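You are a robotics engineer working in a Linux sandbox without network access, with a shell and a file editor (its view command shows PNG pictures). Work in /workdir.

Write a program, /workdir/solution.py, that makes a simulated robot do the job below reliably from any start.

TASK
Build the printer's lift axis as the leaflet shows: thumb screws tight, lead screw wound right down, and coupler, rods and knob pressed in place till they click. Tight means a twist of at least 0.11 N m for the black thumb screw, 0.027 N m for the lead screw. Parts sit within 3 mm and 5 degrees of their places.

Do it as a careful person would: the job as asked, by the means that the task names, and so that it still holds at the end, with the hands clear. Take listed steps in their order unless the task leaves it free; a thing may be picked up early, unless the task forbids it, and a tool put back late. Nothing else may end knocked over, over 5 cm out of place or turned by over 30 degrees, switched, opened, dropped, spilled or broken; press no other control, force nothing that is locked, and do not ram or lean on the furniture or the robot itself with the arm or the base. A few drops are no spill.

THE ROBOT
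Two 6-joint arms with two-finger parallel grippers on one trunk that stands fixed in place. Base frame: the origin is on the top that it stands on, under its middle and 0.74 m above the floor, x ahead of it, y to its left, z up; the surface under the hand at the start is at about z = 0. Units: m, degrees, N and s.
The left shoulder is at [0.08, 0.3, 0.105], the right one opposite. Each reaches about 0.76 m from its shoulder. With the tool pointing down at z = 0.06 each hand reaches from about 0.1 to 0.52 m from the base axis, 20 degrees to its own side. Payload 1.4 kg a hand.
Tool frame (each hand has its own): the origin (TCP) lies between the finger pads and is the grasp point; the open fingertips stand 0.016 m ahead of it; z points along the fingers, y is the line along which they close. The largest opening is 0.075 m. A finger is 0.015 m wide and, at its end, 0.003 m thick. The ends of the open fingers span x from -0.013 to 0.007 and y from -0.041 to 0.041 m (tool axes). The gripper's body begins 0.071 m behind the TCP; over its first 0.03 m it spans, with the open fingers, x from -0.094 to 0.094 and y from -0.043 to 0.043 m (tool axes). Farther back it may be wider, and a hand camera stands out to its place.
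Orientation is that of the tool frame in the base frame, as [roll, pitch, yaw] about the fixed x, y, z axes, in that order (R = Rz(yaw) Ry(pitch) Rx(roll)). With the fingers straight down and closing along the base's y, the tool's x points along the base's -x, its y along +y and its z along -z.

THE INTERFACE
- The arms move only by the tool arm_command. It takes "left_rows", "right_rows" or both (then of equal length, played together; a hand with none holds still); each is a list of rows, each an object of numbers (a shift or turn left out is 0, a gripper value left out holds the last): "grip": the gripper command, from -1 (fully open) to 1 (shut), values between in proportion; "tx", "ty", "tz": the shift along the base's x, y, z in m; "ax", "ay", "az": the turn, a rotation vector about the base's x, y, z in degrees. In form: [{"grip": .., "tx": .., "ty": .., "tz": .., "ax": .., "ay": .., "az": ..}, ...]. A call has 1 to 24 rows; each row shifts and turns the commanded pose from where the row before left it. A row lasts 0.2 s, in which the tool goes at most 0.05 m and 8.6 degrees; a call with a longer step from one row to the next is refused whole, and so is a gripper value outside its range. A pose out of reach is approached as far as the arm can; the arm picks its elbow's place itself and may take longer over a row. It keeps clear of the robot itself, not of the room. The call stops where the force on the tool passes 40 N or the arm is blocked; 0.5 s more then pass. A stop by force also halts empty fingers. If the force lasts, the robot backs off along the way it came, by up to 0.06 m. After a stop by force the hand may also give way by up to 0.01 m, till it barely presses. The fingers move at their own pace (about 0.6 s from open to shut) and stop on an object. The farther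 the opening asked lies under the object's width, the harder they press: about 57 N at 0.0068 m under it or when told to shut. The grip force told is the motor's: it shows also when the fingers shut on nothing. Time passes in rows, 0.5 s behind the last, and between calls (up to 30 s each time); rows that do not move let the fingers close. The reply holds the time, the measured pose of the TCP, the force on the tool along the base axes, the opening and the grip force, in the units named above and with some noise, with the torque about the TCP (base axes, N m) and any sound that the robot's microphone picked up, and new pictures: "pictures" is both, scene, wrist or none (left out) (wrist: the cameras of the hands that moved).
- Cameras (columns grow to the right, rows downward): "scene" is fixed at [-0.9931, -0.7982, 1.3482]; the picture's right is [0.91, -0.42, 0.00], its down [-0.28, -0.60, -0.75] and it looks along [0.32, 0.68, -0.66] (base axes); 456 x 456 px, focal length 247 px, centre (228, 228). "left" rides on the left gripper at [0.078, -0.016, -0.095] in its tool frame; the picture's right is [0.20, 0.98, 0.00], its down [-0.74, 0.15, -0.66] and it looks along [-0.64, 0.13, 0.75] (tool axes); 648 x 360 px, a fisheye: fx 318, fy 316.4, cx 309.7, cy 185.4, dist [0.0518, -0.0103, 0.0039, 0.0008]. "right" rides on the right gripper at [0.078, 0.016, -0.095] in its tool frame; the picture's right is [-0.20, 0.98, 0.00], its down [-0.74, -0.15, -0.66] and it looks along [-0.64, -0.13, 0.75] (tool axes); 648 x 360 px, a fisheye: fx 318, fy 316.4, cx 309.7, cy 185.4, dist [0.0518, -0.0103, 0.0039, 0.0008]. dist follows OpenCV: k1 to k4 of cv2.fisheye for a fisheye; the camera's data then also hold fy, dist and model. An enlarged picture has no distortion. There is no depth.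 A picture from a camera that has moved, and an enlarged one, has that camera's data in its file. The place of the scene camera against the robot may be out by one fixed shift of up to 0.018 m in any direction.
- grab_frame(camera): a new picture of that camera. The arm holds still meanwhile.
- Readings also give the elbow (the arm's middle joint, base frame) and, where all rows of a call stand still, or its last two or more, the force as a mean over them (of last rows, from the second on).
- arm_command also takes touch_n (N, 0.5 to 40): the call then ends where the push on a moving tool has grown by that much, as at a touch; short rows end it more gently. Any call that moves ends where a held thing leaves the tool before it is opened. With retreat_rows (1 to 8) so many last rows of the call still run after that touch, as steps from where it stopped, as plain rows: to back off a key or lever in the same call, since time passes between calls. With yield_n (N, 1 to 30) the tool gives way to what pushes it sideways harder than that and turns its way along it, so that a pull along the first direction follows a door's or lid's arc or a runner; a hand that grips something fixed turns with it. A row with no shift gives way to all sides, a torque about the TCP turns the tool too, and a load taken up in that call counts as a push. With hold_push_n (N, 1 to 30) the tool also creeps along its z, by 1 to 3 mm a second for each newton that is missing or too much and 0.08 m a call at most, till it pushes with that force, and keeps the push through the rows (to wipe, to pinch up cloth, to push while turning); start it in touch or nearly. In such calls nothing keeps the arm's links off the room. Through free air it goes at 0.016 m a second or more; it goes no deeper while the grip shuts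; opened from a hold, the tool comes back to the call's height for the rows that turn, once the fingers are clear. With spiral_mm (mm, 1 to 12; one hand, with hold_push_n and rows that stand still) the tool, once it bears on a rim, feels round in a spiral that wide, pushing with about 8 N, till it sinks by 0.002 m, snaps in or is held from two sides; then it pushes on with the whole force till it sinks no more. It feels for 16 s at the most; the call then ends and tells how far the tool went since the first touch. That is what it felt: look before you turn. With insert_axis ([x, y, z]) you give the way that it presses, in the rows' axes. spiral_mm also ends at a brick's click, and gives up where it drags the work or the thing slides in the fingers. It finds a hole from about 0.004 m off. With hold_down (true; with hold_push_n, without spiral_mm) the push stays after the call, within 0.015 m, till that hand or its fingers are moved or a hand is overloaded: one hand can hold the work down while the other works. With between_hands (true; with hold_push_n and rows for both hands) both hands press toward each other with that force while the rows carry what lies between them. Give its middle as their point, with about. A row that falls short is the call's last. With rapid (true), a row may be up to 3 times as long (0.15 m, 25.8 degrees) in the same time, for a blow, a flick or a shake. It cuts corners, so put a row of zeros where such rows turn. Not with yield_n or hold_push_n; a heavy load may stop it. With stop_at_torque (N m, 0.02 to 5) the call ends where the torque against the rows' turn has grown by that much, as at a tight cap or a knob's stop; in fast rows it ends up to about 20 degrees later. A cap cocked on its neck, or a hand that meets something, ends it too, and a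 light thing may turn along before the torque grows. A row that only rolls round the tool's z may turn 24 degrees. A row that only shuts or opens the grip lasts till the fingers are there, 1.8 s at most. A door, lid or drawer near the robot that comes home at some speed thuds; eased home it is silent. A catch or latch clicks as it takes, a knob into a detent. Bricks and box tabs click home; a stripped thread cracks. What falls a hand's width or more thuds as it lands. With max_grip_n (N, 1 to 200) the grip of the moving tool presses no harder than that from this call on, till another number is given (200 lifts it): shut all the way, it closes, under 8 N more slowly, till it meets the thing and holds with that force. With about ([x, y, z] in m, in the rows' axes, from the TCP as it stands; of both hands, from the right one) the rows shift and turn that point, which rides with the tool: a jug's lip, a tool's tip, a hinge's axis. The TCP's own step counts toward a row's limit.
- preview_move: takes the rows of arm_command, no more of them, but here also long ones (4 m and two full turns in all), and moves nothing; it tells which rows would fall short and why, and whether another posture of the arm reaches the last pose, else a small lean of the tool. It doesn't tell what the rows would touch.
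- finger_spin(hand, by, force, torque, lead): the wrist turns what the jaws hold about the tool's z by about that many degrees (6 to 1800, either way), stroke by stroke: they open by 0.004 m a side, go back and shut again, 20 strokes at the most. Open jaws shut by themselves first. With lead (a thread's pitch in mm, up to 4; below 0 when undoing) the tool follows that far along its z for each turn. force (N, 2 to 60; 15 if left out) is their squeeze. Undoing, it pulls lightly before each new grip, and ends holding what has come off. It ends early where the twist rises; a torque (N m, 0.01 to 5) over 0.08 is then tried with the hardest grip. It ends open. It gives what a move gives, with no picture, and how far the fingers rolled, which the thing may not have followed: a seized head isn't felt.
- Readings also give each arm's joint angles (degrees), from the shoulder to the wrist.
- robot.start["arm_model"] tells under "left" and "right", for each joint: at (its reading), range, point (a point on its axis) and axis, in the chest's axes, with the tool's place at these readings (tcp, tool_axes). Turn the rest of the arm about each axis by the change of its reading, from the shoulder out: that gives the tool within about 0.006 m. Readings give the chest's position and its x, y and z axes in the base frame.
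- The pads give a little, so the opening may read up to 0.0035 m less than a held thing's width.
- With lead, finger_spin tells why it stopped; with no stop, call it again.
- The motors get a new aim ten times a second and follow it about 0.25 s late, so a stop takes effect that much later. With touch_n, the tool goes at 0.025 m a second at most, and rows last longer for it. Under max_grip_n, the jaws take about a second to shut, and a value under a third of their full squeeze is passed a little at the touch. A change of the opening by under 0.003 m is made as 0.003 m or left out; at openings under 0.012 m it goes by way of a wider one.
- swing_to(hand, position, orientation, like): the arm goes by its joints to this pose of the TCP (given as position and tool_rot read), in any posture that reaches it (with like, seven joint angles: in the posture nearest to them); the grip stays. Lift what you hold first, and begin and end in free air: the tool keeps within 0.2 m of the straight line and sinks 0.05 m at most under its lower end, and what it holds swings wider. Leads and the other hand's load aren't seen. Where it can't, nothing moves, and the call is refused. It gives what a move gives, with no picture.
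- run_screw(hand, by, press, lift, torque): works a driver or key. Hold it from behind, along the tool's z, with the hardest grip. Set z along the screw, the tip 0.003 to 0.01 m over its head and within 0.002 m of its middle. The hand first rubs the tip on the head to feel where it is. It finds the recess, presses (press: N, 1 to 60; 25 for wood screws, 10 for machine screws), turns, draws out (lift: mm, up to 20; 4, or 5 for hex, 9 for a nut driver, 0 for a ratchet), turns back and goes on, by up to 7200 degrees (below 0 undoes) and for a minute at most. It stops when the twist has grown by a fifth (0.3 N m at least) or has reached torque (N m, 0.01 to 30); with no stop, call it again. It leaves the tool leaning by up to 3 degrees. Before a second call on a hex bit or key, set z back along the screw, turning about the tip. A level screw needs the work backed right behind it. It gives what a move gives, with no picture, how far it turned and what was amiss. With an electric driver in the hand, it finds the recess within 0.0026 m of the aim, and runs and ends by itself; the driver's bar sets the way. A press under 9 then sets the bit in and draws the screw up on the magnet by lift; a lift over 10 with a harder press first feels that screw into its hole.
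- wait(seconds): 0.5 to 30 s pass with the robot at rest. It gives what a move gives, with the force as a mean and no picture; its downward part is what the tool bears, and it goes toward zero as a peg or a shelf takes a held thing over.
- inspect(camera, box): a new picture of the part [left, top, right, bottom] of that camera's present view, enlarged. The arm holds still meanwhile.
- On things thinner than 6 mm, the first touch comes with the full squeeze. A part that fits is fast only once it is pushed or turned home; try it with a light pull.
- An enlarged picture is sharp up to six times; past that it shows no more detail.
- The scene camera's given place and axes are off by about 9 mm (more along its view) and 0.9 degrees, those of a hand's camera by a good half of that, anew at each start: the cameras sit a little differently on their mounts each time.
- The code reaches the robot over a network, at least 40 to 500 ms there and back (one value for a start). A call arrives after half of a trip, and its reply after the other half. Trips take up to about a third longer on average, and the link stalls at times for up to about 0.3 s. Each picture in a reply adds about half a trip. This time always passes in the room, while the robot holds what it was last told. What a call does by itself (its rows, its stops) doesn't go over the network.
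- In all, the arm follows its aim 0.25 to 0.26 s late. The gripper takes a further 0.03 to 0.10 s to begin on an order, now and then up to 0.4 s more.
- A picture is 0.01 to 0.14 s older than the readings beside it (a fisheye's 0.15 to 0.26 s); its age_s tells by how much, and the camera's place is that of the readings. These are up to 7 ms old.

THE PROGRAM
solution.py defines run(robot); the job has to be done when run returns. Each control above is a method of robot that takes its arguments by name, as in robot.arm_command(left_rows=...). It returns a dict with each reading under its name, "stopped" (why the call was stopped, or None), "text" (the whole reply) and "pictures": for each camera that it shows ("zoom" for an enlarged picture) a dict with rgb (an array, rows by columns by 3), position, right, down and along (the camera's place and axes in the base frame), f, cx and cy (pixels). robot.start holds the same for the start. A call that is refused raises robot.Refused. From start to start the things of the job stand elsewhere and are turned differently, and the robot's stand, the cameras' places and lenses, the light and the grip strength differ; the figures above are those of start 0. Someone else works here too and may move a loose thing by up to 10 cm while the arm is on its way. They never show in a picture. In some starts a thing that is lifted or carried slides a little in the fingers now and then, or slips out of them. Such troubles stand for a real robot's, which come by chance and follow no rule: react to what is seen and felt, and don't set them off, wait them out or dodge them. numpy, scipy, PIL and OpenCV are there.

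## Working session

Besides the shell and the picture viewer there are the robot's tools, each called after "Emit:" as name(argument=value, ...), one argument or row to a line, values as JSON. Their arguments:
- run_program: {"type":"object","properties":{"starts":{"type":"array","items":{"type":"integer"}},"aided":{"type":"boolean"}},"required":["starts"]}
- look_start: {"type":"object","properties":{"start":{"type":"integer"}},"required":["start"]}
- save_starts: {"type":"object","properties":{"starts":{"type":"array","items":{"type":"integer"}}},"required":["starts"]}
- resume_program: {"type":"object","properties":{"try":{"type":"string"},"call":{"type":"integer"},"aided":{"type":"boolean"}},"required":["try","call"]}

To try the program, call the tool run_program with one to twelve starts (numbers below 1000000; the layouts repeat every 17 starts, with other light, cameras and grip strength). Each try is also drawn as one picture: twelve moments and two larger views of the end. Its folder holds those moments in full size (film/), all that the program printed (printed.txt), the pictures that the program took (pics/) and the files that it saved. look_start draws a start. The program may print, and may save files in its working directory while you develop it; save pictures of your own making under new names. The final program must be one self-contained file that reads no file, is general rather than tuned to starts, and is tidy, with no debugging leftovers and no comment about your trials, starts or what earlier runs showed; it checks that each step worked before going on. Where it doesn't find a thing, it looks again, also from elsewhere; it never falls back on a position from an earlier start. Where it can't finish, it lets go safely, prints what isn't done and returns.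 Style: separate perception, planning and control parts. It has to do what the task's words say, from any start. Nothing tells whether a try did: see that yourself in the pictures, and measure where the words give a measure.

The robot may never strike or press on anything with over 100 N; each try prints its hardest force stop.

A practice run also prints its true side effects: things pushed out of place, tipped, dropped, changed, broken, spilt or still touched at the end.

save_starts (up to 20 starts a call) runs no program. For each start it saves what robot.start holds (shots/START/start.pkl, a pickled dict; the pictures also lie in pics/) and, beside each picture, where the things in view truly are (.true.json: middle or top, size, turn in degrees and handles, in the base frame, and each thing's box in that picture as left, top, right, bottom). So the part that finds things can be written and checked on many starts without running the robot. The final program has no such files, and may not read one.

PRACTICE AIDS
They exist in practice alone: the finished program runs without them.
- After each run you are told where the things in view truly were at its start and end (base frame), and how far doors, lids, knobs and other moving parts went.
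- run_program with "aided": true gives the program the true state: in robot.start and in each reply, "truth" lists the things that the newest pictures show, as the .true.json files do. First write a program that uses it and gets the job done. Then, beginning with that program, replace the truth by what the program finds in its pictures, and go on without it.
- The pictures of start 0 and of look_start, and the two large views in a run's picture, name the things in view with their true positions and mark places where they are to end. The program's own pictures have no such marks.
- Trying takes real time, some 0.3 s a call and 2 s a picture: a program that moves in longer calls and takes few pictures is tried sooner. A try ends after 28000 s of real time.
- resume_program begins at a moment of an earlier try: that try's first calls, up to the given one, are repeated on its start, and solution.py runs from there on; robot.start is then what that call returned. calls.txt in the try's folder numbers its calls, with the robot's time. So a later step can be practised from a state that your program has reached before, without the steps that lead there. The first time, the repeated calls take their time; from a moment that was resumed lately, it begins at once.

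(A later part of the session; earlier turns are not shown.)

```bash
cd /workdir; W=190 dev/lg 036_start3 "STEP fit the coupler" | grep -vE "fit#|hunt|press push|lowered|gripped" | sed 's/cpu [0-9]* rss [0-9]* foot//' | head -120
```

```text
[541 954] STEP fit the coupler  [0.284, -0.061] -80 | screw 1 [0, -1, 0]/0 | screw 2 [-1, 0, 0]/0
[541 954] move name=coupler hand=left cost=6.2385 tilt=44.0 pinch=[0.0014 0.     0.0164] relay=False
[567 992] enter name=coupler attempt=0 miss=0.2876 past=1.9093 F=[ 0.6 -0.5  1.2]
[578 1001] enter name=coupler attempt=1 miss=0.3319 past=7.1026 F=[0.2 0.5 0.3]
[589 1018] check name=coupler seen=True off=[0.1366 0.2491 1.8796] angle=0.7693
[595 1031] bore narrow=0.20469284 wide=0.38207608 angle=21.5721
[595 1031] pressing name=coupler hand=right cost=0.8764 tilt=0.0 pinch=[0.    0.    0.015]
[609 1050]   reply arm_command {} None ['heard: snap']
[613 1055] check name=coupler seen=True off=[ 0.1424  0.1849 -0.308 ] angle=0.8151
[613 1055] STEP fit the rod 1  [0.284, -0.061] -80 | screw 2 [-1, 0, 0]/0 | coupler [0, 0, -1]/0
[613 1055] move name=rod 1 hand=right cost=0.8136 tilt=10.0 pinch=[0.    0.    0.108] relay=False
[637 1083] enter name=rod 1 attempt=0 miss=0.2816 past=5.6578 F=[ 2.2  1.5 -0.8]
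[644 1093]   reply arm_command {} None ['heard: snap']
[649 1098] check name=rod 1 seen=True off=[ 0.1473 -0.2958  0.109 ] angle=0.0902
[649 1098] STEP fit the rod 2  [0.284, -0.061] -80 | coupler [0, 0, -1]/0 | rod 1 [-1, 0, 0]/0
[649 1098] move name=rod 2 hand=right cost=0.7474 tilt=10.0 pinch=[0.    0.    0.108] relay=False
[678 1129] enter name=rod 2 attempt=0 miss=0.1661 past=5.2553 F=[ 1.2  1.2 -0.4]
[686 1140]   reply arm_command {} None ['heard: snap']
[691 1147] check name=rod 2 seen=True off=[ 0.288   0.0797 -0.1629] angle=0.0361
[691 1147] STEP fit the sleeve 1  [0.284, -0.061] -80 | rod 1 [-1, 0, 0]/0 | rod 2 [0, 0, 0]/0
[691 1147] move name=sleeve 1 hand=left cost=3.0431 tilt=32.0 pinch=[0.    0.    0.054] relay=False
[718 1184] SETTLE [[-1.9, 1.1, 1.1], [-0.7, 0.3, -1.9], [-0.3, 0.4, -1.3], [-0.2, -0.4, 1.5], [0.1, -0.1, 1.5]] dq [ 0.04  0.12 -0.49  0.33  0.06 -0.04] q [-54.   8.  71.  69.   2.  -6.] F [
[719 1186] enter name=sleeve 1 attempt=0 miss=0.1187 past=5.7085 F=[ 1.4 -0.7  1.2]
[722 1195] MISHAP Setback the sleeve 1 sticks above its place ['fit', 'put', 'lower']
[743 1216] SETTLE [[1.3, -0.8, 4.0], [0.6, -0.8, 1.7], [-1.4, 1.0, -1.0], [1.2, -0.9, 0.2], [-0.4, 1.0, -0.0], [-0.4, -0.3, 1.8], [1.1, -0.0, 0.0], [0.2, -0.6, 1.6], [1.2, -1.0, -0.8], [-0.1
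[744 1218] enter name=sleeve 1 attempt=0 miss=0.9651 past=5.6491 F=[ 1.1 -0.8  0.8]
[747 1227] MISHAP Setback the sleeve 1 sticks above its place ['fit', 'put', 'lower']
[764 1246] enter name=sleeve 1 attempt=0 miss=0.5021 past=6.4143 F=[ 0.8 -2.1  1.3]
[767 1255] MISHAP Setback the sleeve 1 sticks above its place ['fit', 'put', 'lower']
[779 1272] move name=sleeve 1 hand=right cost=3.0464 tilt=32.0 pinch=[0.    0.    0.054] relay=False
[802 1303] enter name=sleeve 1 attempt=0 miss=0.5527 past=4.6516 F=[0.6 0.9 1.3]
[805 1313] MISHAP Setback the sleeve 1 sticks above its place ['fit', 'put', 'lower']
[818 1331] enter name=sleeve 1 attempt=0 miss=0.4178 past=4.1792 F=[-0.2  2.5  0.9]
[821 1340] MISHAP Setback the sleeve 1 sticks above its place ['fit', 'put', 'lower']
[834 1357] enter name=sleeve 1 attempt=0 miss=0.5073 past=5.0685 F=[1.3 1.7 1. ]
[837 1366] MISHAP Setback the sleeve 1 sticks above its place ['fit', 'put', 'lower']
[854 1391] move name=sleeve 1 hand=right cost=3.1881 tilt=20.0 pinch=[0.   0.   0.02] relay=False
[879 1431] enter name=sleeve 1 attempt=0 miss=0.2898 past=6.2143 F=[0.  0.8 0.2]
[885 1439] check name=sleeve 1 seen=True off=[-0.4109 -0.4476  0.1243] angle=0.2381
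[885 1439] STEP fit the sleeve 2  [0.284, -0.061] -80 | rod 2 [0, 0, 0]/0 | sleeve 1 [0, 0, 0]/0
[885 1439] move name=sleeve 2 hand=right cost=2.9969 tilt=32.0 pinch=[0.    0.    0.054] relay=False
[909 1471] enter name=sleeve 2 attempt=0 miss=0.4211 past=3.3443 F=[0.8 0.3 1.1]
[912 1480] MISHAP Setback the sleeve 2 sticks above its place ['fit', 'put', 'lower']
[926 1495] enter name=sleeve 2 attempt=0 miss=0.2742 past=5.664 F=[-0.1  0.8  1.1]
[929 1504] MISHAP Setback the sleeve 2 sticks above its place ['fit', 'put', 'lower']
[945 1521] enter name=sleeve 2 attempt=0 miss=0.2129 past=6.5168 F=[1.1 0.5 1.1]
[948 1530] MISHAP Setback the sleeve 2 sticks above its place ['fit', 'put', 'lower']
[963 1552] SETTLE [[0.5, 0.0, 2.6], [-1.4, 1.2, 1.2], [0.5, -0.4, -2.3], [-0.9, 0.2, 2.1], [-0.1, 1.4, -0.1], [0.3, -1.2, -3.2], [-0.7, -0.6, 1.0], [0.4, 0.1, -1.3]] dq [-0.01 -0.07  0.45 -0
[967 1558] move name=sleeve 2 hand=left cost=3.7101 tilt=32.0 pinch=[0.    0.    0.048] relay=False
[997 1596] enter name=sleeve 2 attempt=0 miss=0.233 past=4.4957 F=[ 1.2 -1.8  2.2]
[1000 1604] MISHAP Setback the sleeve 2 sticks above its place ['fit', 'put', 'lower']
[1015 1618] enter name=sleeve 2 attempt=0 miss=0.4619 past=7.0771 F=[ 1.3 -1.4  1.6]
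[1018 1627] MISHAP Setback the sleeve 2 sticks above its place ['fit', 'put', 'lower']
[1030 1638] enter name=sleeve 2 attempt=0 miss=0.1642 past=5.7105 F=[ 0.  -1.  -0.6]
[1033 1647] MISHAP Setback the sleeve 2 sticks above its place ['fit', 'put', 'lower']
[1053 1672] move name=sleeve 2 hand=right cost=2.9914 tilt=20.0 pinch=[0.   0.   0.02] relay=False
[1083 1717] enter name=sleeve 2 attempt=0 miss=0.4401 past=4.7621 F=[1.4 0.5 1.3]
[1088 1725] check name=sleeve 2 seen=True off=[-0.1574 -0.0734  1.3958] angle=0.0471
[1088 1725] STEP fit the carriage  [0.283, -0.061] -80 | sleeve 1 [0, 0, 0]/0 | sleeve 2 [0, 0, 0]/0
[1088 1725] move name=carriage hand=right cost=2.6989 tilt=20.0 pinch=[0.   0.   0.01] relay=False
[1112 1753] enter name=carriage attempt=0 miss=0.3412 past=6.1251 F=[ 1.2  1.6 -0.1]
[1118 1760] check name=carriage seen=True off=[ 0.652 -0.635  0.426] angle=0.9934
[1118 1760] STEP fit the bushing 1  [0.283, -0.061] -80 | sleeve 2 [1, 0, 0]/0 | carriage [0, 1, 0]/0
[1118 1760] move name=bushing 1 hand=right cost=1.9766 tilt=20.0 pinch=[0.     0.     0.0205] relay=False
[1142 1785] enter name=bushing 1 attempt=0 miss=0.4181 past=5.6031 F=[1.3 0.5 0.7]
[1146 1791] enter name=bushing 1 attempt=0 miss=0.4874 past=4.9395 F=[-0.7 -0.3  0.2]
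[1152 1796] check name=bushing 1 seen=True off=[-0.4633 -0.2035  0.3891] angle=1.092
[1152 1796] STEP fit the bushing 2  [0.283, -0.061] -80 | carriage [0, 0, 0]/0 | bushing 1 [0, 0, 0]/0
[1152 1796] move name=bushing 2 hand=right cost=1.9765 tilt=20.0 pinch=[0.     0.     0.0205] relay=False
[1179 1826] enter name=bushing 2 attempt=0 miss=0.2915 past=5.1404 F=[ 0.9  0.9 -0.5]
[1182 1831] enter name=bushing 2 attempt=0 miss=0.1901 past=5.6257 F=[1.2 0.7 0.5]
[1188 1836] check name=bushing 2 seen=True off=[-0.0791 -0.0431 -0.0076] angle=1.0221
[1188 1836] STEP fit the lead screw  [0.283, -0.061] -80 | bushing 1 [0, 0, 0]/0 | bushing 2 [1, -1, 0]/0
[1188 1836] move name=lead screw hand=right cost=1.4296 tilt=20.0 pinch=[0.    0.    0.085] relay=False
[1214 1865] enter name=lead screw attempt=0 miss=0.3174 past=5.6368 F=[1.8 0.8 1.4]
[1220 1870] check name=lead screw seen=True off=[ 0.022  -0.7204 31.0615] angle=0.068
[1220 1870] STEP wind the lead screw down  [0.283, -0.061] -80 | bushing 2 [0, -1, 0]/0 | lead screw [0, 0, 32]/0
[1229 1892] stroke name=lead screw height=27.9665 turned=140.1159 twist=0.02 F=[-0.5 -1.1 -0.1] miss=[ 0.3 -1.4 -3.1]
[1234 1906] stroke name=lead screw height=24.8605 turned=139.7687 twist=0.03 F=[-0.4 -2.9 -0.3] miss=[ 0.5 -0.7 -2.3]
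[1241 1920] stroke name=lead screw height=21.6612 turned=140.2359 twist=-0.01 F=[-0.8 -1.8  1.4] miss=[ 0.2 -0.4 -2.4]
[1247 1935] stroke name=lead screw height=18.5505 turned=139.98 twist=0.03 F=[-0.6 -1.6 -0.7] miss=[ 0.2 -0.1 -4.7]
[1252 1948] stroke name=lead screw height=15.4406 turned=139.9454 twist=0.03 F=[-0.8 -2.  -0.3] miss=[ 0.9 -0.8 -3.5]
[1259 1963] stroke name=lead screw height=12.4041 turned=139.9563 twist=0.03 F=[-0.2 -2.4 -0.9] miss=[ 1.  -1.  -3.2]
[1264 1976] stroke name=lead screw height=9.2892 turned=140.1696 twist=0.04 F=[-0.6 -1.6 -0.1] miss=[ 1.6 -0.6 -2.8]
[1269 1990] stroke name=lead screw height=6.1772 turned=140.0401 twist=0.03 F=[-0.7 -1.8 -0.4] miss=[ 1.2 -1.  -3.3]
[1276 2004] stroke name=lead screw height=3.076 turned=140.1645 twist=0.04 F=[-0.1 -2.2  0.1] miss=[ 1.1 -0.8 -3.1]
[1282 2019] stroke name=lead screw height=-0.0432 turned=140.3639 twist=0.0 F=[ 0.7 -1.9 -0.6] miss=[ 0.9 -0.5 -3.4]
[1287 2033] stroke name=lead screw height=-1.0 turned=139.7895 twist=0.1 F=[ 0.3 -1.7  0.1] miss=[ 2.2 -1.   0.6]
[1294 2047] stroke name=lead screw height=-1.0544 turned=139.6745 twist=0.09 F=[-0.5 -2.  -0.7] miss=[ 2.7 -0.4  1. ]
[1300 2054] thread rise=1.9 level=0.0052 below=0.0187 above=0.0015
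[1300 2054] STEP fit the top block  [0.283, -0.061] -80 | bushing 2 [1, -1, 0]/0 | lead screw [0, 0, 0]/0
[1300 2054] move name=top block hand=right cost=2.6409 tilt=20.0 pinch=[0.    0.    0.011] relay=False
[1323 2087] enter name=top block attempt=0 miss=0.526 past=6.2785 F=[0.8 0.3 0.2]
[1327 2092] enter name=top block attempt=0 miss=0.4851 past=6.3275 F=[ 1.1  0.5 -0.3]
[1333 2097] check name=top block seen=True off=[ 0.206  -0.0037  0.0287] angle=0.4211
[1333 2097] STEP fit the knob  [0.283, -0.061] -80 | lead screw [0, 0, 0]/0 | top block [0, 0, -1]/0
[1333 2097] move name=knob hand=right cost=1.9856 tilt=20.0 pinch=[0.    0.    0.011] relay=False
[1341 2112] MISHAP Missing the knob is not where it was ['fit', 'fetch', 'take', 'grasp']
[1361 2151] identify name=knob merits=[(0.87, 0, 0), (0.75, 180, 180), (0.51, 90, -89), (0.5, 90, 91)]
[1361 2151] move name=knob hand=right cost=2.0493 tilt=20.0 pinch=[0.    0.    0.011] relay=False
[1373 2168] SETTLE [[0.5, -1.5, -1.1], [0.1, -1.7, -0.6], [-0.9, -1.0, -0.1], [1.5, 1.5, 0.9], [1.0, 1.1, -0.4], [0.4, 0.9, -0.5]] dq [ 0.04  0.08  0.01 -0.25  0.12  0.  ] q [68. 39. 73. 50.
[1386 2194] enter name=knob attempt=0 miss=0.5366 past=5.6543 F=[0.2 0.8 1.4]
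[1394 2205]   reply arm_command {} None ['heard: snap']
[1398 2211] check name=knob seen=True off=[ 0.0055 -0.0256  0.0742] angle=0.3447
[1403 2218] END foot [0.283, -0.061] -80 | top block [0, 0, -1]/0 | knob [0, 0, 0]/0
```

View /workdir/runs/036_start3/film.png

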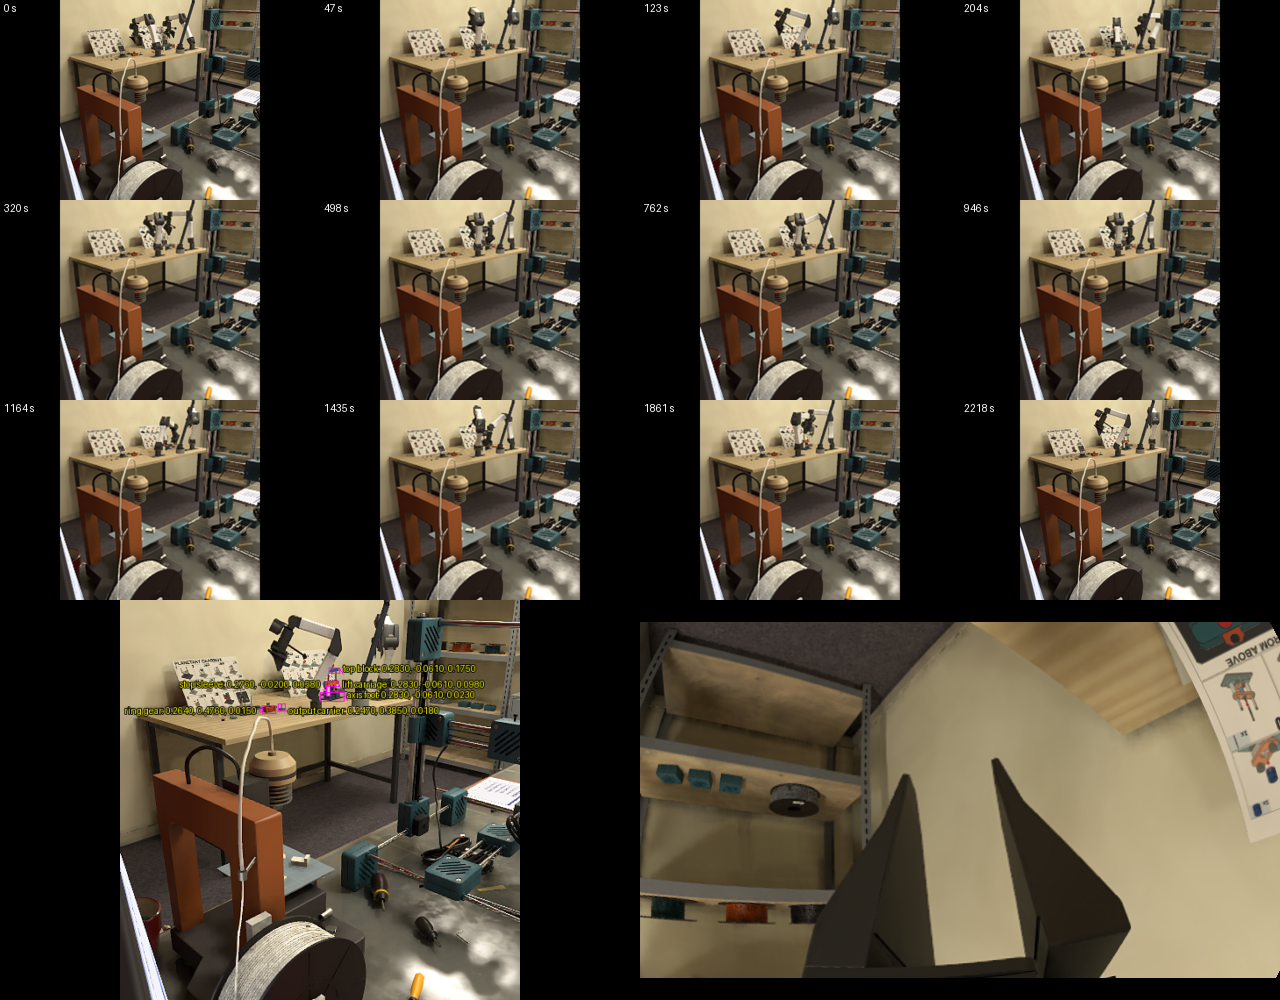

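```bash
cd /workdir; wc -l dev/src/*; ls runs | tail -12
```

```text
   137 dev/src/a_geometry.py
   118 dev/src/b_shapes.py
   137 dev/src/b_tparts.py
   171 dev/src/c_robot.py
   264 dev/src/d_edges.py
   169 dev/src/e_belief.py
   300 dev/src/f_eyes.py
   138 dev/src/f_map.py
   192 dev/src/g_plan.py
   334 dev/src/g_tgrasp.py
   197 dev/src/h_control.py
   442 dev/src/i_skills.py
   262 dev/src/j_find.py
   205 dev/src/j_job.py
  3066 total
031_start3
032_start3
033_start16
034_start0
034_start16
034_start6
034_start7
035_start16
036_start16
036_start3
036_start6
036_start7
```

```bash
cd /workdir; cat dev/src/i_skills.py
```

```text
# Joint angles of the left arm, high above everything, from which its camera sees its side of the table.
SURVEY_POSTURES = np.array([[-24, -14, 93, 79, 15, -52], [-52, -26, 101, 77, 27, -58], [-28, 4, 68, 67, 28, -107],
                            [10, -30, 96, 77, 11, -71], [45, -35, 113, 75, 43, -101], [65, -5, 99, 71, 37, -105],
                            [52, -1, 77, 83, -11, 103], [10, -36, 96, 82, -32, 105]], float)
PARKED = np.array([42.0, -26, 100, 78, 0, 0])
UNSEEN = [Block(shift(0.3, 0, 0.09), (1, 1, 0.09)), Block(shift(0.68, 0, 0.14), (0.3, 1, 0.135))]


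def pecks_for(name):
    """Small changes of a part's pose by which it is tried at a narrow place, in their order."""
    near, far = ([shift(radius * np.cos(a), radius * np.sin(a)) for a in np.radians([0, 180, 90, 270]) + radius / MM]
                 for radius in (1.3 * MM, 2.4 * MM))
    turns = [turn(Z, angle) for angle in (1.6, -1.6, 3, -3) if symmetry_of(name)]
    return [np.eye(4)] * 2 + turns[:2] + near + turns[2:] + far


def mirrored(hand, q):
    return q * [SIDE[hand], 1, 1, 1, SIDE[hand], SIDE[hand]]


class Hands:
    """What the two arms can do with the parts."""

    def __init__(self, link, belief, eyes, planner):
        self.link, self.belief, self.eyes, self.planner = link, belief, eyes, planner
        self.arms, self.hold = {hand: Arm(link, belief, hand) for hand in HANDS}, {}

    # ---- Getting about

    def travel(self, hand, q, berth=0.018):
        arm = self.arms[hand]
        space = self.planner.space(hand)
        for share in (1.0, 0.55, 0.25):
            route = space.route(arm.joints(), q, share * berth)
            if route is not None:
                for posture in route:
                    arm.follow([posture], min(0.6 if self.belief.held_by(hand) else 1.0, 2 * share), rest=int(np.array_equal(posture, q)))
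                return
        raise NoWay(f'the {hand} arm finds no free way')

    def rise(self, hand):
        """Lifts a hand from where it stands at the start, clear of what may be between its fingers."""
        arm = self.arms[hand]
        start = arm.pose()
        x, y = start[:2, 3]
        for place, tilt, pace in (((x, y, 0.14), 3, 0.5), ((x - 0.01, y, 0.23), 23, 1), ((min(x, 0.26), y, 0.23), 23, 1)):
            arm.glide(shift(*place) @ turn(Y, -tilt) @ frame(start[:3, :3]), pace=pace, rest=0)

    def assume(self, hand, posture):
        """Goes high above the table to a posture that is given for the left arm."""
        offsets = self.belief.errors[hand][0]
        q = np.clip(mirrored(hand, posture), LOWEST + offsets + 3, HIGHEST + offsets - 3)
        if np.abs(q - self.arms[hand].joints()).max() > 6:
            self.travel(hand, q, 0.025)

    def park(self, hand):
        self.assume(hand, PARKED)

    def approach(self, hand, poses):
        """Goes to the first of these tool poses, with the other arm out of the way of them all."""
        q = self.belief.solve(hand, np.array(poses))
        if np.isnan(q).any():
            raise Setback('a pose is out of reach')
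        mine, other = self.planner.body(hand, q), self.planner.body(OTHER[hand])
        if (cdist(mine[0], other[0]) - mine[1][:, None] - other[1]).min() < 0.04:
            self.park(OTHER[hand])
        try:
            self.travel(hand, q[0])
        except NoWay:
            self.park(OTHER[hand])
            self.travel(hand, q[0])

    def take_post(self, hand, postures, costs):
        """Goes to the best of some postures that can be reached; tells whether there was one."""
        for best in np.argsort(costs)[:4]:
            if self.planner.space(hand).route(self.arms[hand].joints(), postures[best]) is not None:
                self.travel(hand, postures[best])
                return True
        return False

    def watch(self, hand, target, others_postures, along=None):
        """Points a hand's camera at a spot, clear of where the other arm will work; tells whether it could."""
        self.open_wide(hand)
        for way in (along, None) if along is not None else (None,):
            if self.take_post(hand, *self.planner.lookouts(hand, target, (0.22, 0.28, 0.35, 0.43), (20, 32, 45, 58), others_postures, along=way)):
                self.open_wide(hand)
                return True
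        return False

    # ---- Taking and leaving

    def open_to(self, hand, opening):
        if abs(self.arms[hand].opening() - opening) > 0.0025:
            self.arms[hand].grip(opening, 200)

    def open_wide(self, hand):
        """Gets empty fingers out of their camera's view, if there is room."""
        if self.planner.space(hand, opening=FULL_OPENING).clearance(self.arms[hand].joints())[0] > 0.008:
            self.open_to(hand, FULL_OPENING)

    def take(self, name, move):
        arm, lift = self.arms[move.hand], self.planner.lift_for(name)
        self.grasp(name, move)
        arm.carry(WEIGHTS.get(kind_of(name), 0.2))
        arm.glide(moved(arm.pose(), lift * Z), pace=0.4)

    def grasp(self, name, move):
        hand, arm, hold, spin = move.hand, self.arms[move.hand], move.hold, move.spin
        for _ in range(4):
            self.belief.reframe(name, spin)
            planned, doubts = self.belief.pose(name) @ move.grasp, resting_doubts(name, self.belief.pose(name))
            self.approach(hand, [hold.backed(planned), planned])
            self.open_to(hand, hold.width + hold.spare)
            seen = self.eyes.track([hand], name, doubts)
            if seen is False:
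                raise Missing(name)
            goal = self.belief.pose(name) @ move.grasp
            if norm(goal[:3, 3] - planned[:3, 3]) < 0.008 and angle_between(goal[:3, 1], planned[:3, 1]) < 10:
                break
            (cost,), (spin,) = self.planner.taking(hand, name, self.belief.pose(name), hold, move.grasp[None])
            if cost == np.inf:
                raise Setback(f'the {name} has moved')
        else:
            raise Setback(f'the {name} does not lie still')
        arm.glide(hold.backed(goal, 0.35), PINCH)
        if self.eyes.track([hand], name, doubts[:2] if is_lying(self.belief.pose(name)) or not seen else doubts[:1]) is False:
            arm.glide(hold.backed(goal), PINCH)
            raise Missing(name)
        self.close_on(hand, name, hold, move.grasp)

    def close_on(self, hand, name, hold, grasp):
        arm, goal = self.arms[hand], self.belief.pose(name) @ grasp
        arm.glide(goal, PINCH, pace=0.3)
        arm.settle(goal, PINCH, 0.0007)
        arm.grip(0.0, 200)
        TRACE('gripped', name=name, w=arm.opening(), miss=(arm.miss(goal, PINCH) * 1e3).round(1))
        self.hold[hand] = hold
        if not self.holds(hand):
            self.open_to(hand, hold.width + hold.spare)
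            arm.glide(hold.backed(goal), PINCH)
            raise Missing(name)
        self.belief.hang(name, hand)
        self.belief.loosen(name, carried(grasp, spread([0.5, 2, 0.3], [2, 1, 2], PINCH)))
        self.belief.constrain(hand, name, inverse(grasp), np.linalg.inv(carried(grasp, spread([99, 0.25, 99], [0.3, 99, 0.3], PINCH))))

    def holds(self, hand):
        return -0.0045 < self.arms[hand].opening() - self.hold[hand].width < 0.0012

    def let_go(self, hand, name, parent):
        arm = self.arms[hand]
        arm.grip(self.hold[hand].width + SPARE_TO_LEAVE, 200)
        self.belief.hang(name, parent)
        arm.carry(0.0)
        arm.glide(self.hold[hand].backed(arm.pose()))

    def dropped(self, hand):
        """The part that has slipped out of a hand, if any."""
        name = self.belief.held_by(hand)
        if name:
            self.link.call('wait', seconds=1.0)
            if self.arms[hand].opening() < 0.5 * self.hold[hand].width:
                self.belief.hang(name, 'base')
                self.arms[hand].carry(0.0)
                return name
        return None


class NoWay(Setback):
    """An arm is hemmed in."""


class BadGrasp(Setback):
    """A part has to be set down and taken anew."""


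class Missing(Setback):
    """A part is not where it was thought to be."""

    def __init__(self, name):
        super().__init__(f'the {name} is not where it was')
        self.name = name


def resting_doubts(name, pose):
    """By how much a part at rest may have shifted and turned about the vertical: a little, more, and more yet if it can roll."""
    if symmetry_of(name) or is_lying(pose):
        turns = np.array([0.02, 0.02, 1.0])
    else:
        turns = np.array([0.5, 0.5, 0.02]) if kind_of(name) in ('rod', 'lead screw', 'screw') else np.full(3, 0.02)
    level = inverse(pose) @ frame(origin=apply(pose, heart_of(name)))
    doubts = [carried(level, spread([size, size, 0.05], turns * size)) for size in (1.0, 6.0)]
    if is_lying(pose) and not symmetry_of(name):
        doubts.append(carried(level @ turn(Z, heading(pose[:3, 2])), spread([6, 18, 0.05], turns * 14)))
    return doubts


class Fitting:
    """Brings one held part onto its seat, watched by both cameras."""

    def __init__(self, hands, hand, name, seat, in_place=False):
        self.hands, self.belief, self.eyes, self.link = hands, hands.belief, hands.eyes, hands.link
        self.hand, self.arm, self.name, self.seat = hand, hands.arms[hand], name, seat
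        self.grasp, self.offset, self.cameras = inverse(self.belief.local[name]), np.eye(4), [hand]
        self.clicks = self.link.clicks
        if in_place:
            pose = self.belief.relative(seat.parent, name)[0]
            self.goal, self.lowest = seat.pose @ turn(Z, yaw_of(inverse(seat.pose) @ pose)), 0.0
            return
        cost, spins, heights = hands.planner.leaving(hand, name, seat, hands.hold[hand], self.grasp[None])
        if not np.isfinite(cost[0]):
            raise BadGrasp(f'the {name} cannot reach its place in this grasp')
        self.goal, self.lowest = seat.pose @ spins[0], heights[0]

    def place(self):
        """The pose that the part is to have: its seat, shifted as its guides are."""
        pose = self.belief.pose(self.seat.parent) @ self.goal
        strays = [apply(self.belief.pose(guide) - self.belief.pose('foot') @ SEATS[guide].pose, top_of(guide))
                  for guide in self.seat.guides]
        return moved(pose, np.mean(strays, 0) * [1, 1, 0]) if strays else pose

    def tool(self, height):
        return moved(self.place() @ self.offset, height * Z) @ inverse(self.belief.local[self.name])

    def tip(self):
        return self.belief.local[self.name][:3, 3]

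    def height(self):
        return self.belief.pose(self.name)[2, 3] - self.place()[2, 3]

    def go(self, height, pace=0.4, **options):
        reply = self.arm.glide(self.tool(height), self.tip(), pace, **options)
        if not self.hands.holds(self.hand):
            raise Setback(f'the {self.name} is not in the fingers as it was')
        return reply

    def arrive(self):
        stations = [self.tool(height) for height in (self.seat.top + HOVER, self.lowest)]
        stations.append(self.hands.hold[self.hand].backed(stations[-1]))
        target = self.place()[:3, 3] + (self.seat.top + 0.006) * Z
        along = stations[0][:3, 1] if is_long(self.name) else None
        postures = self.belief.solve(self.hand, np.array(stations))
        if self.seat.parent != 'base' and self.hands.watch(OTHER[self.hand], target, postures, along):
            self.cameras.append(OTHER[self.hand])
        self.hands.approach(self.hand, stations)

    def look(self):
        parent = self.seat.parent
        if parent != 'base' and self.eyes.track(self.cameras[::-1], parent, resting_doubts(parent, np.eye(4))) is False:
            raise Missing(parent)
        for guide in self.seat.guides:
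            self.eyes.track(self.cameras, guide, [spread([0.2, 0.2, 0.05], [0.1, 0.1, 0.3 * bool(symmetry_of(guide))])])
        slides = [carried(self.grasp, spread(np.array([1, 0.2, 1]) * size, np.array([0.2, 2, 0.2]) * size, PINCH)) for size in (0.7, 4)]
        self.eyes.track(self.cameras[::-1] if is_long(self.name) else self.cameras, self.name, slides)

    def enter(self, entry):
        """Feels the part past a narrow place."""
        depth = min(0.006, entry - self.lowest + 0.003)
        for attempt, offset in enumerate(pecks_for(self.name)):
            if attempt:
                self.go(entry + 0.005)
            if attempt < 2 and entry == self.seat.top or attempt == 1:
                self.look()
            self.offset = offset
            self.go(entry + 0.004)
            miss = self.arm.settle(self.tool(entry + 0.002), self.tip())
            if miss > 0.005:
                break
            self.go(entry - depth, 0.12, push=0.0)
            TRACE('enter', name=self.name, attempt=attempt, miss=miss * 1e3, past=(entry - self.height()) * 1e3, F=self.link.force(self.hand))
            if self.height() < entry - min(0.003, entry - self.lowest - 0.001):
                return
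        raise Setback(f'the {self.name} does not go in')

    def lower(self):
        """Brings the part down to where it is let go; where that fails, it is drawn out again."""
        try:
            if not len(self.seat.entries):
                self.look()
                self.go(self.lowest + 0.006)
                self.arm.settle(self.tool(self.lowest + 0.004), self.tip())
            for entry in self.seat.entries[self.seat.entries > self.lowest]:
                self.enter(entry)
            floor = max(self.lowest, self.seat.rest)
            self.go(floor + 0.002, 0.3, push=0.0)
            self.go(floor - 0.002 * (self.lowest <= self.seat.rest), 0.15, push=0.0)
            TRACE('lowered', name=self.name, height=self.height() * 1e3, floor=floor * 1e3, F=self.link.force(self.hand))
            if self.height() > floor + 0.006:
                raise Setback(f'the {self.name} sticks above its place')
        except Setback:
            if self.hands.holds(self.hand):
                self.arm.glide(moved(self.arm.pose(), max(0.001, self.seat.top + HOVER - self.height()) * Z), pace=0.3)
            raise

    def clicked(self):
        return self.link.clicks > self.clicks

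    def press(self):
        """Pushes harder step by step till the part clicks."""
        for push in np.arange(4, min(34, strongest_push(self.hand, self.arm.joints())), 3):
            if self.clicked() or self.go(self.height(), 0.25, push=push, rest=2)['stopped']:
                break
            TRACE('press', push=push, height=self.height() * 1e3, F=self.link.force(self.hand), lat=(self.arm.miss(self.tool(0), self.tip())[:2] * 1e3).round(1))
        self.go(self.height(), 0.4, push=0.0)

    def release(self):
        """Lets the part go, and notes where it should now lie."""
        try:
            self.hands.let_go(self.hand, self.name, self.seat.parent)
        finally:
            pose = moved(self.goal, self.seat.rest * (not self.clicked()) * Z)
            doubt = spread([0.7, 0.7, 2], [1, 1, 0.01 + bool(symmetry_of(self.name))])
            self.belief.put(self.name, self.seat.parent, pose, doubt if self.seat.parent != 'base' else 4 * resting_doubts(self.name, pose)[0])


class Winding:
    """Turns a screw home stroke by stroke."""

    def __init__(self, hands, name):
        self.hands, self.belief, self.eyes, self.link = hands, hands.belief, hands.eyes, hands.link
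        self.name, self.thread = name, SEATS[name].thread
        plan = hands.planner.strokes(name, SEATS[name])
        if plan is None:
            raise Setback(f'no hand can turn the {name}')
        self.hand, self.grasp, self.angles, self.door = plan
        self.arm, self.cameras, self.strokes = hands.arms[self.hand], [self.hand], 0
        self.opening = self.thread.hold.width + self.thread.hold.spare
        hands.hold[self.hand] = self.thread.hold

    def __enter__(self):
        stations = [self.thread.hold.backed(self.tool(self.door))] + [self.tool(angle) for angle in self.angles[::3]]
        target = apply(self.tool(self.door), PINCH)
        if self.hands.watch(OTHER[self.hand], target, self.belief.solve(self.hand, np.array(stations))):
            self.cameras.append(OTHER[self.hand])
        self.hands.approach(self.hand, stations)
        self.hands.open_to(self.hand, self.opening)
        self.look()
        self.arm.glide(self.tool(self.door), PINCH)
        return self

    def __exit__(self, *_):
        self.hands.open_to(self.hand, self.opening)
        self.swing(self.door)
        self.arm.glide(self.thread.hold.backed(self.arm.pose()))

    def height(self):
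        return self.hands.planner.misfit(self.name)[0][2]

    def tool(self, angle, sunk=0.0):
        above = max(0.0, self.height() - self.thread.follow) + sunk
        pinch = apply(self.grasp, PINCH)[2] * Z
        return frame(origin=apply(self.belief.pose(self.name), pinch - above * Z) - pinch) @ turn(Z, angle) @ self.grasp

    def angle(self):
        middle = self.angles.mean()
        return middle + wrap(yaw_of(self.arm.pose() @ inverse(self.grasp)) - middle)

    def look(self):
        if self.eyes.track(self.cameras, 'foot', resting_doubts('foot', np.eye(4))) is False:
            raise Missing('foot')
        doubts = [spread([0.05, 0.05, size], 0.01) for size in ((0.01,) if is_long(self.name) else (0.6, 4.0))]
        if self.eyes.track(self.cameras, self.name, doubts) is False:
            raise Missing(self.name)

    def arc(self, end):
        start = self.angle()
        return np.linspace(start, end, 2 + int(abs(end - start) / 10))[1:]

    def swing(self, end):
        self.arm.follow(self.arm.postures([self.tool(angle) for angle in self.arc(end)]))

    def stroke(self, **options):
        """Takes a new grip and turns; gives the angle, the twist at its end, and whether something stopped it."""
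        self.swing(self.angles[0])
        self.strokes += 1
        if self.strokes % 3 == 0:
            self.look()
        self.arm.settle(self.tool(self.angles[0]), PINCH, 0.0008, 3)
        self.arm.grip(0.0, self.thread.squeeze)
        if not self.hands.holds(self.hand):
            raise Missing(self.name)
        start, angles = self.angle(), self.arc(self.angles[-1])
        sinks = np.minimum(self.thread.pitch * (start - angles) / 360, max(0.0, self.height() + 0.001))
        reply = self.arm.follow(self.arm.postures([self.tool(*aim) for aim in zip(angles, sinks)]), 0.9, push=0.5, **options)
        turned, twist = start - self.angle(), self.link.readings[self.hand + '_moment'][2]
        self.belief.reframe(self.name, shift(z=-min(sinks[-1], self.thread.pitch * turned / 360)))
        TRACE('stroke', name=self.name, height=self.height() * 1e3, turned=turned, twist=twist, F=self.link.force(self.hand), miss=(self.arm.miss(self.tool(self.angle()), PINCH) * 1e3).round(1))
        self.arm.glide(self.tool(self.angle() + 2), PINCH, push=0.0, rest=0)
        self.arm.grip(self.opening, 200)
        return turned, twist, reply['stopped']

    def degrees_left(self):
        return 360 * max(0.0, self.height()) / self.thread.pitch

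    def till_stopped(self, times):
        """Winds till the twist has ended so many strokes in a row."""
        allowance, stops = 1.5 * self.degrees_left() + 1500, 0
        while stops < times:
            turned, _, stopped = self.stroke(stop_at_torque=self.thread.twist)
            stops, allowance = stops + 1 if stopped else 0, allowance - max(turned, 60)
            if allowance < 0:
                raise Setback(f'the {self.name} does not come tight')

    def till_slipping(self):
        """Winds all the way down and on till the fingers slip on the screw, which they do at more than its twist."""
        left, twists = self.degrees_left(), []
        while left > 0:
            turned, twist, _ = self.stroke()
            left -= max(turned, 20)
            twists.append(twist)
        free, felt = np.median(twists[:-1]) if len(twists) > 3 else 0.0, 0
        for _ in range(5):
            felt += self.stroke()[1] > free + self.thread.twist
            if felt == 2:
                return
        raise Setback(f'the {self.name} does not come tight')


def seat_at(x, y, z, yaw=0.0):
    return shift(x * MM, y * MM, z * MM) @ turn(Z, yaw)


THUMB_THREAD = Thread(0.8, Hold(17, (28, 29.5), spare=9), squeeze=45, twist=0.15, follow=6)
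LEAD_THREAD = Thread(8, Hold(8, (128, 120, 112, 104), spare=14, way_out=SIDEWAYS), squeeze=30, twist=0.04)
SEATS = {
    'motor': Seat(seat_at(0, 0, 8), [20]),
    'strap': Seat(seat_at(0, 0, 46, 90), [22, 2], ['motor']),
    'screw 1': Seat(seat_at(0, POST_Y, 36.7), [17.5], ['strap'], rest=5.3, fall=5, thread=THUMB_THREAD),
    'screw 2': Seat(seat_at(0, -POST_Y, 36.7), [17.5], ['strap'], rest=5.3, fall=5, thread=THUMB_THREAD),
    'coupler': Seat(seat_at(0, 0, 57.5), [10.5], ['motor'], rest=2, push=16),
    'rod 1': Seat(seat_at(ROD_X, 0, 8), [20], rest=2, push=20),
    'rod 2': Seat(seat_at(-ROD_X, 0, 8), [20], rest=2, push=20),
    'sleeve 1': Seat(seat_at(ROD_X, 0, 28), [150], ['rod 1'], fall=46),
    'sleeve 2': Seat(seat_at(-ROD_X, 0, 28), [150], ['rod 2'], fall=46),
    'carriage': Seat(seat_at(0, 0, 88), [90], ['rod 1', 'rod 2'], fall=46),
    'bushing 1': Seat(seat_at(ROD_X, 0, 89), [89, 15], ['rod 1'], fall=10),
    'bushing 2': Seat(seat_at(-ROD_X, 0, 89), [89, 15], ['rod 2'], fall=10),
    'lead screw': Seat(seat_at(0, 0, 70.5), [37.5], ['carriage'], rest=32, thread=LEAD_THREAD),
    'top block': Seat(seat_at(0, 0, 166), [39.5, 12], ['rod 1', 'rod 2', 'lead screw'], fall=5),
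    'knob': Seat(seat_at(0, 0, 193.5), [12], ['lead screw'], rest=2, push=16),
}
```

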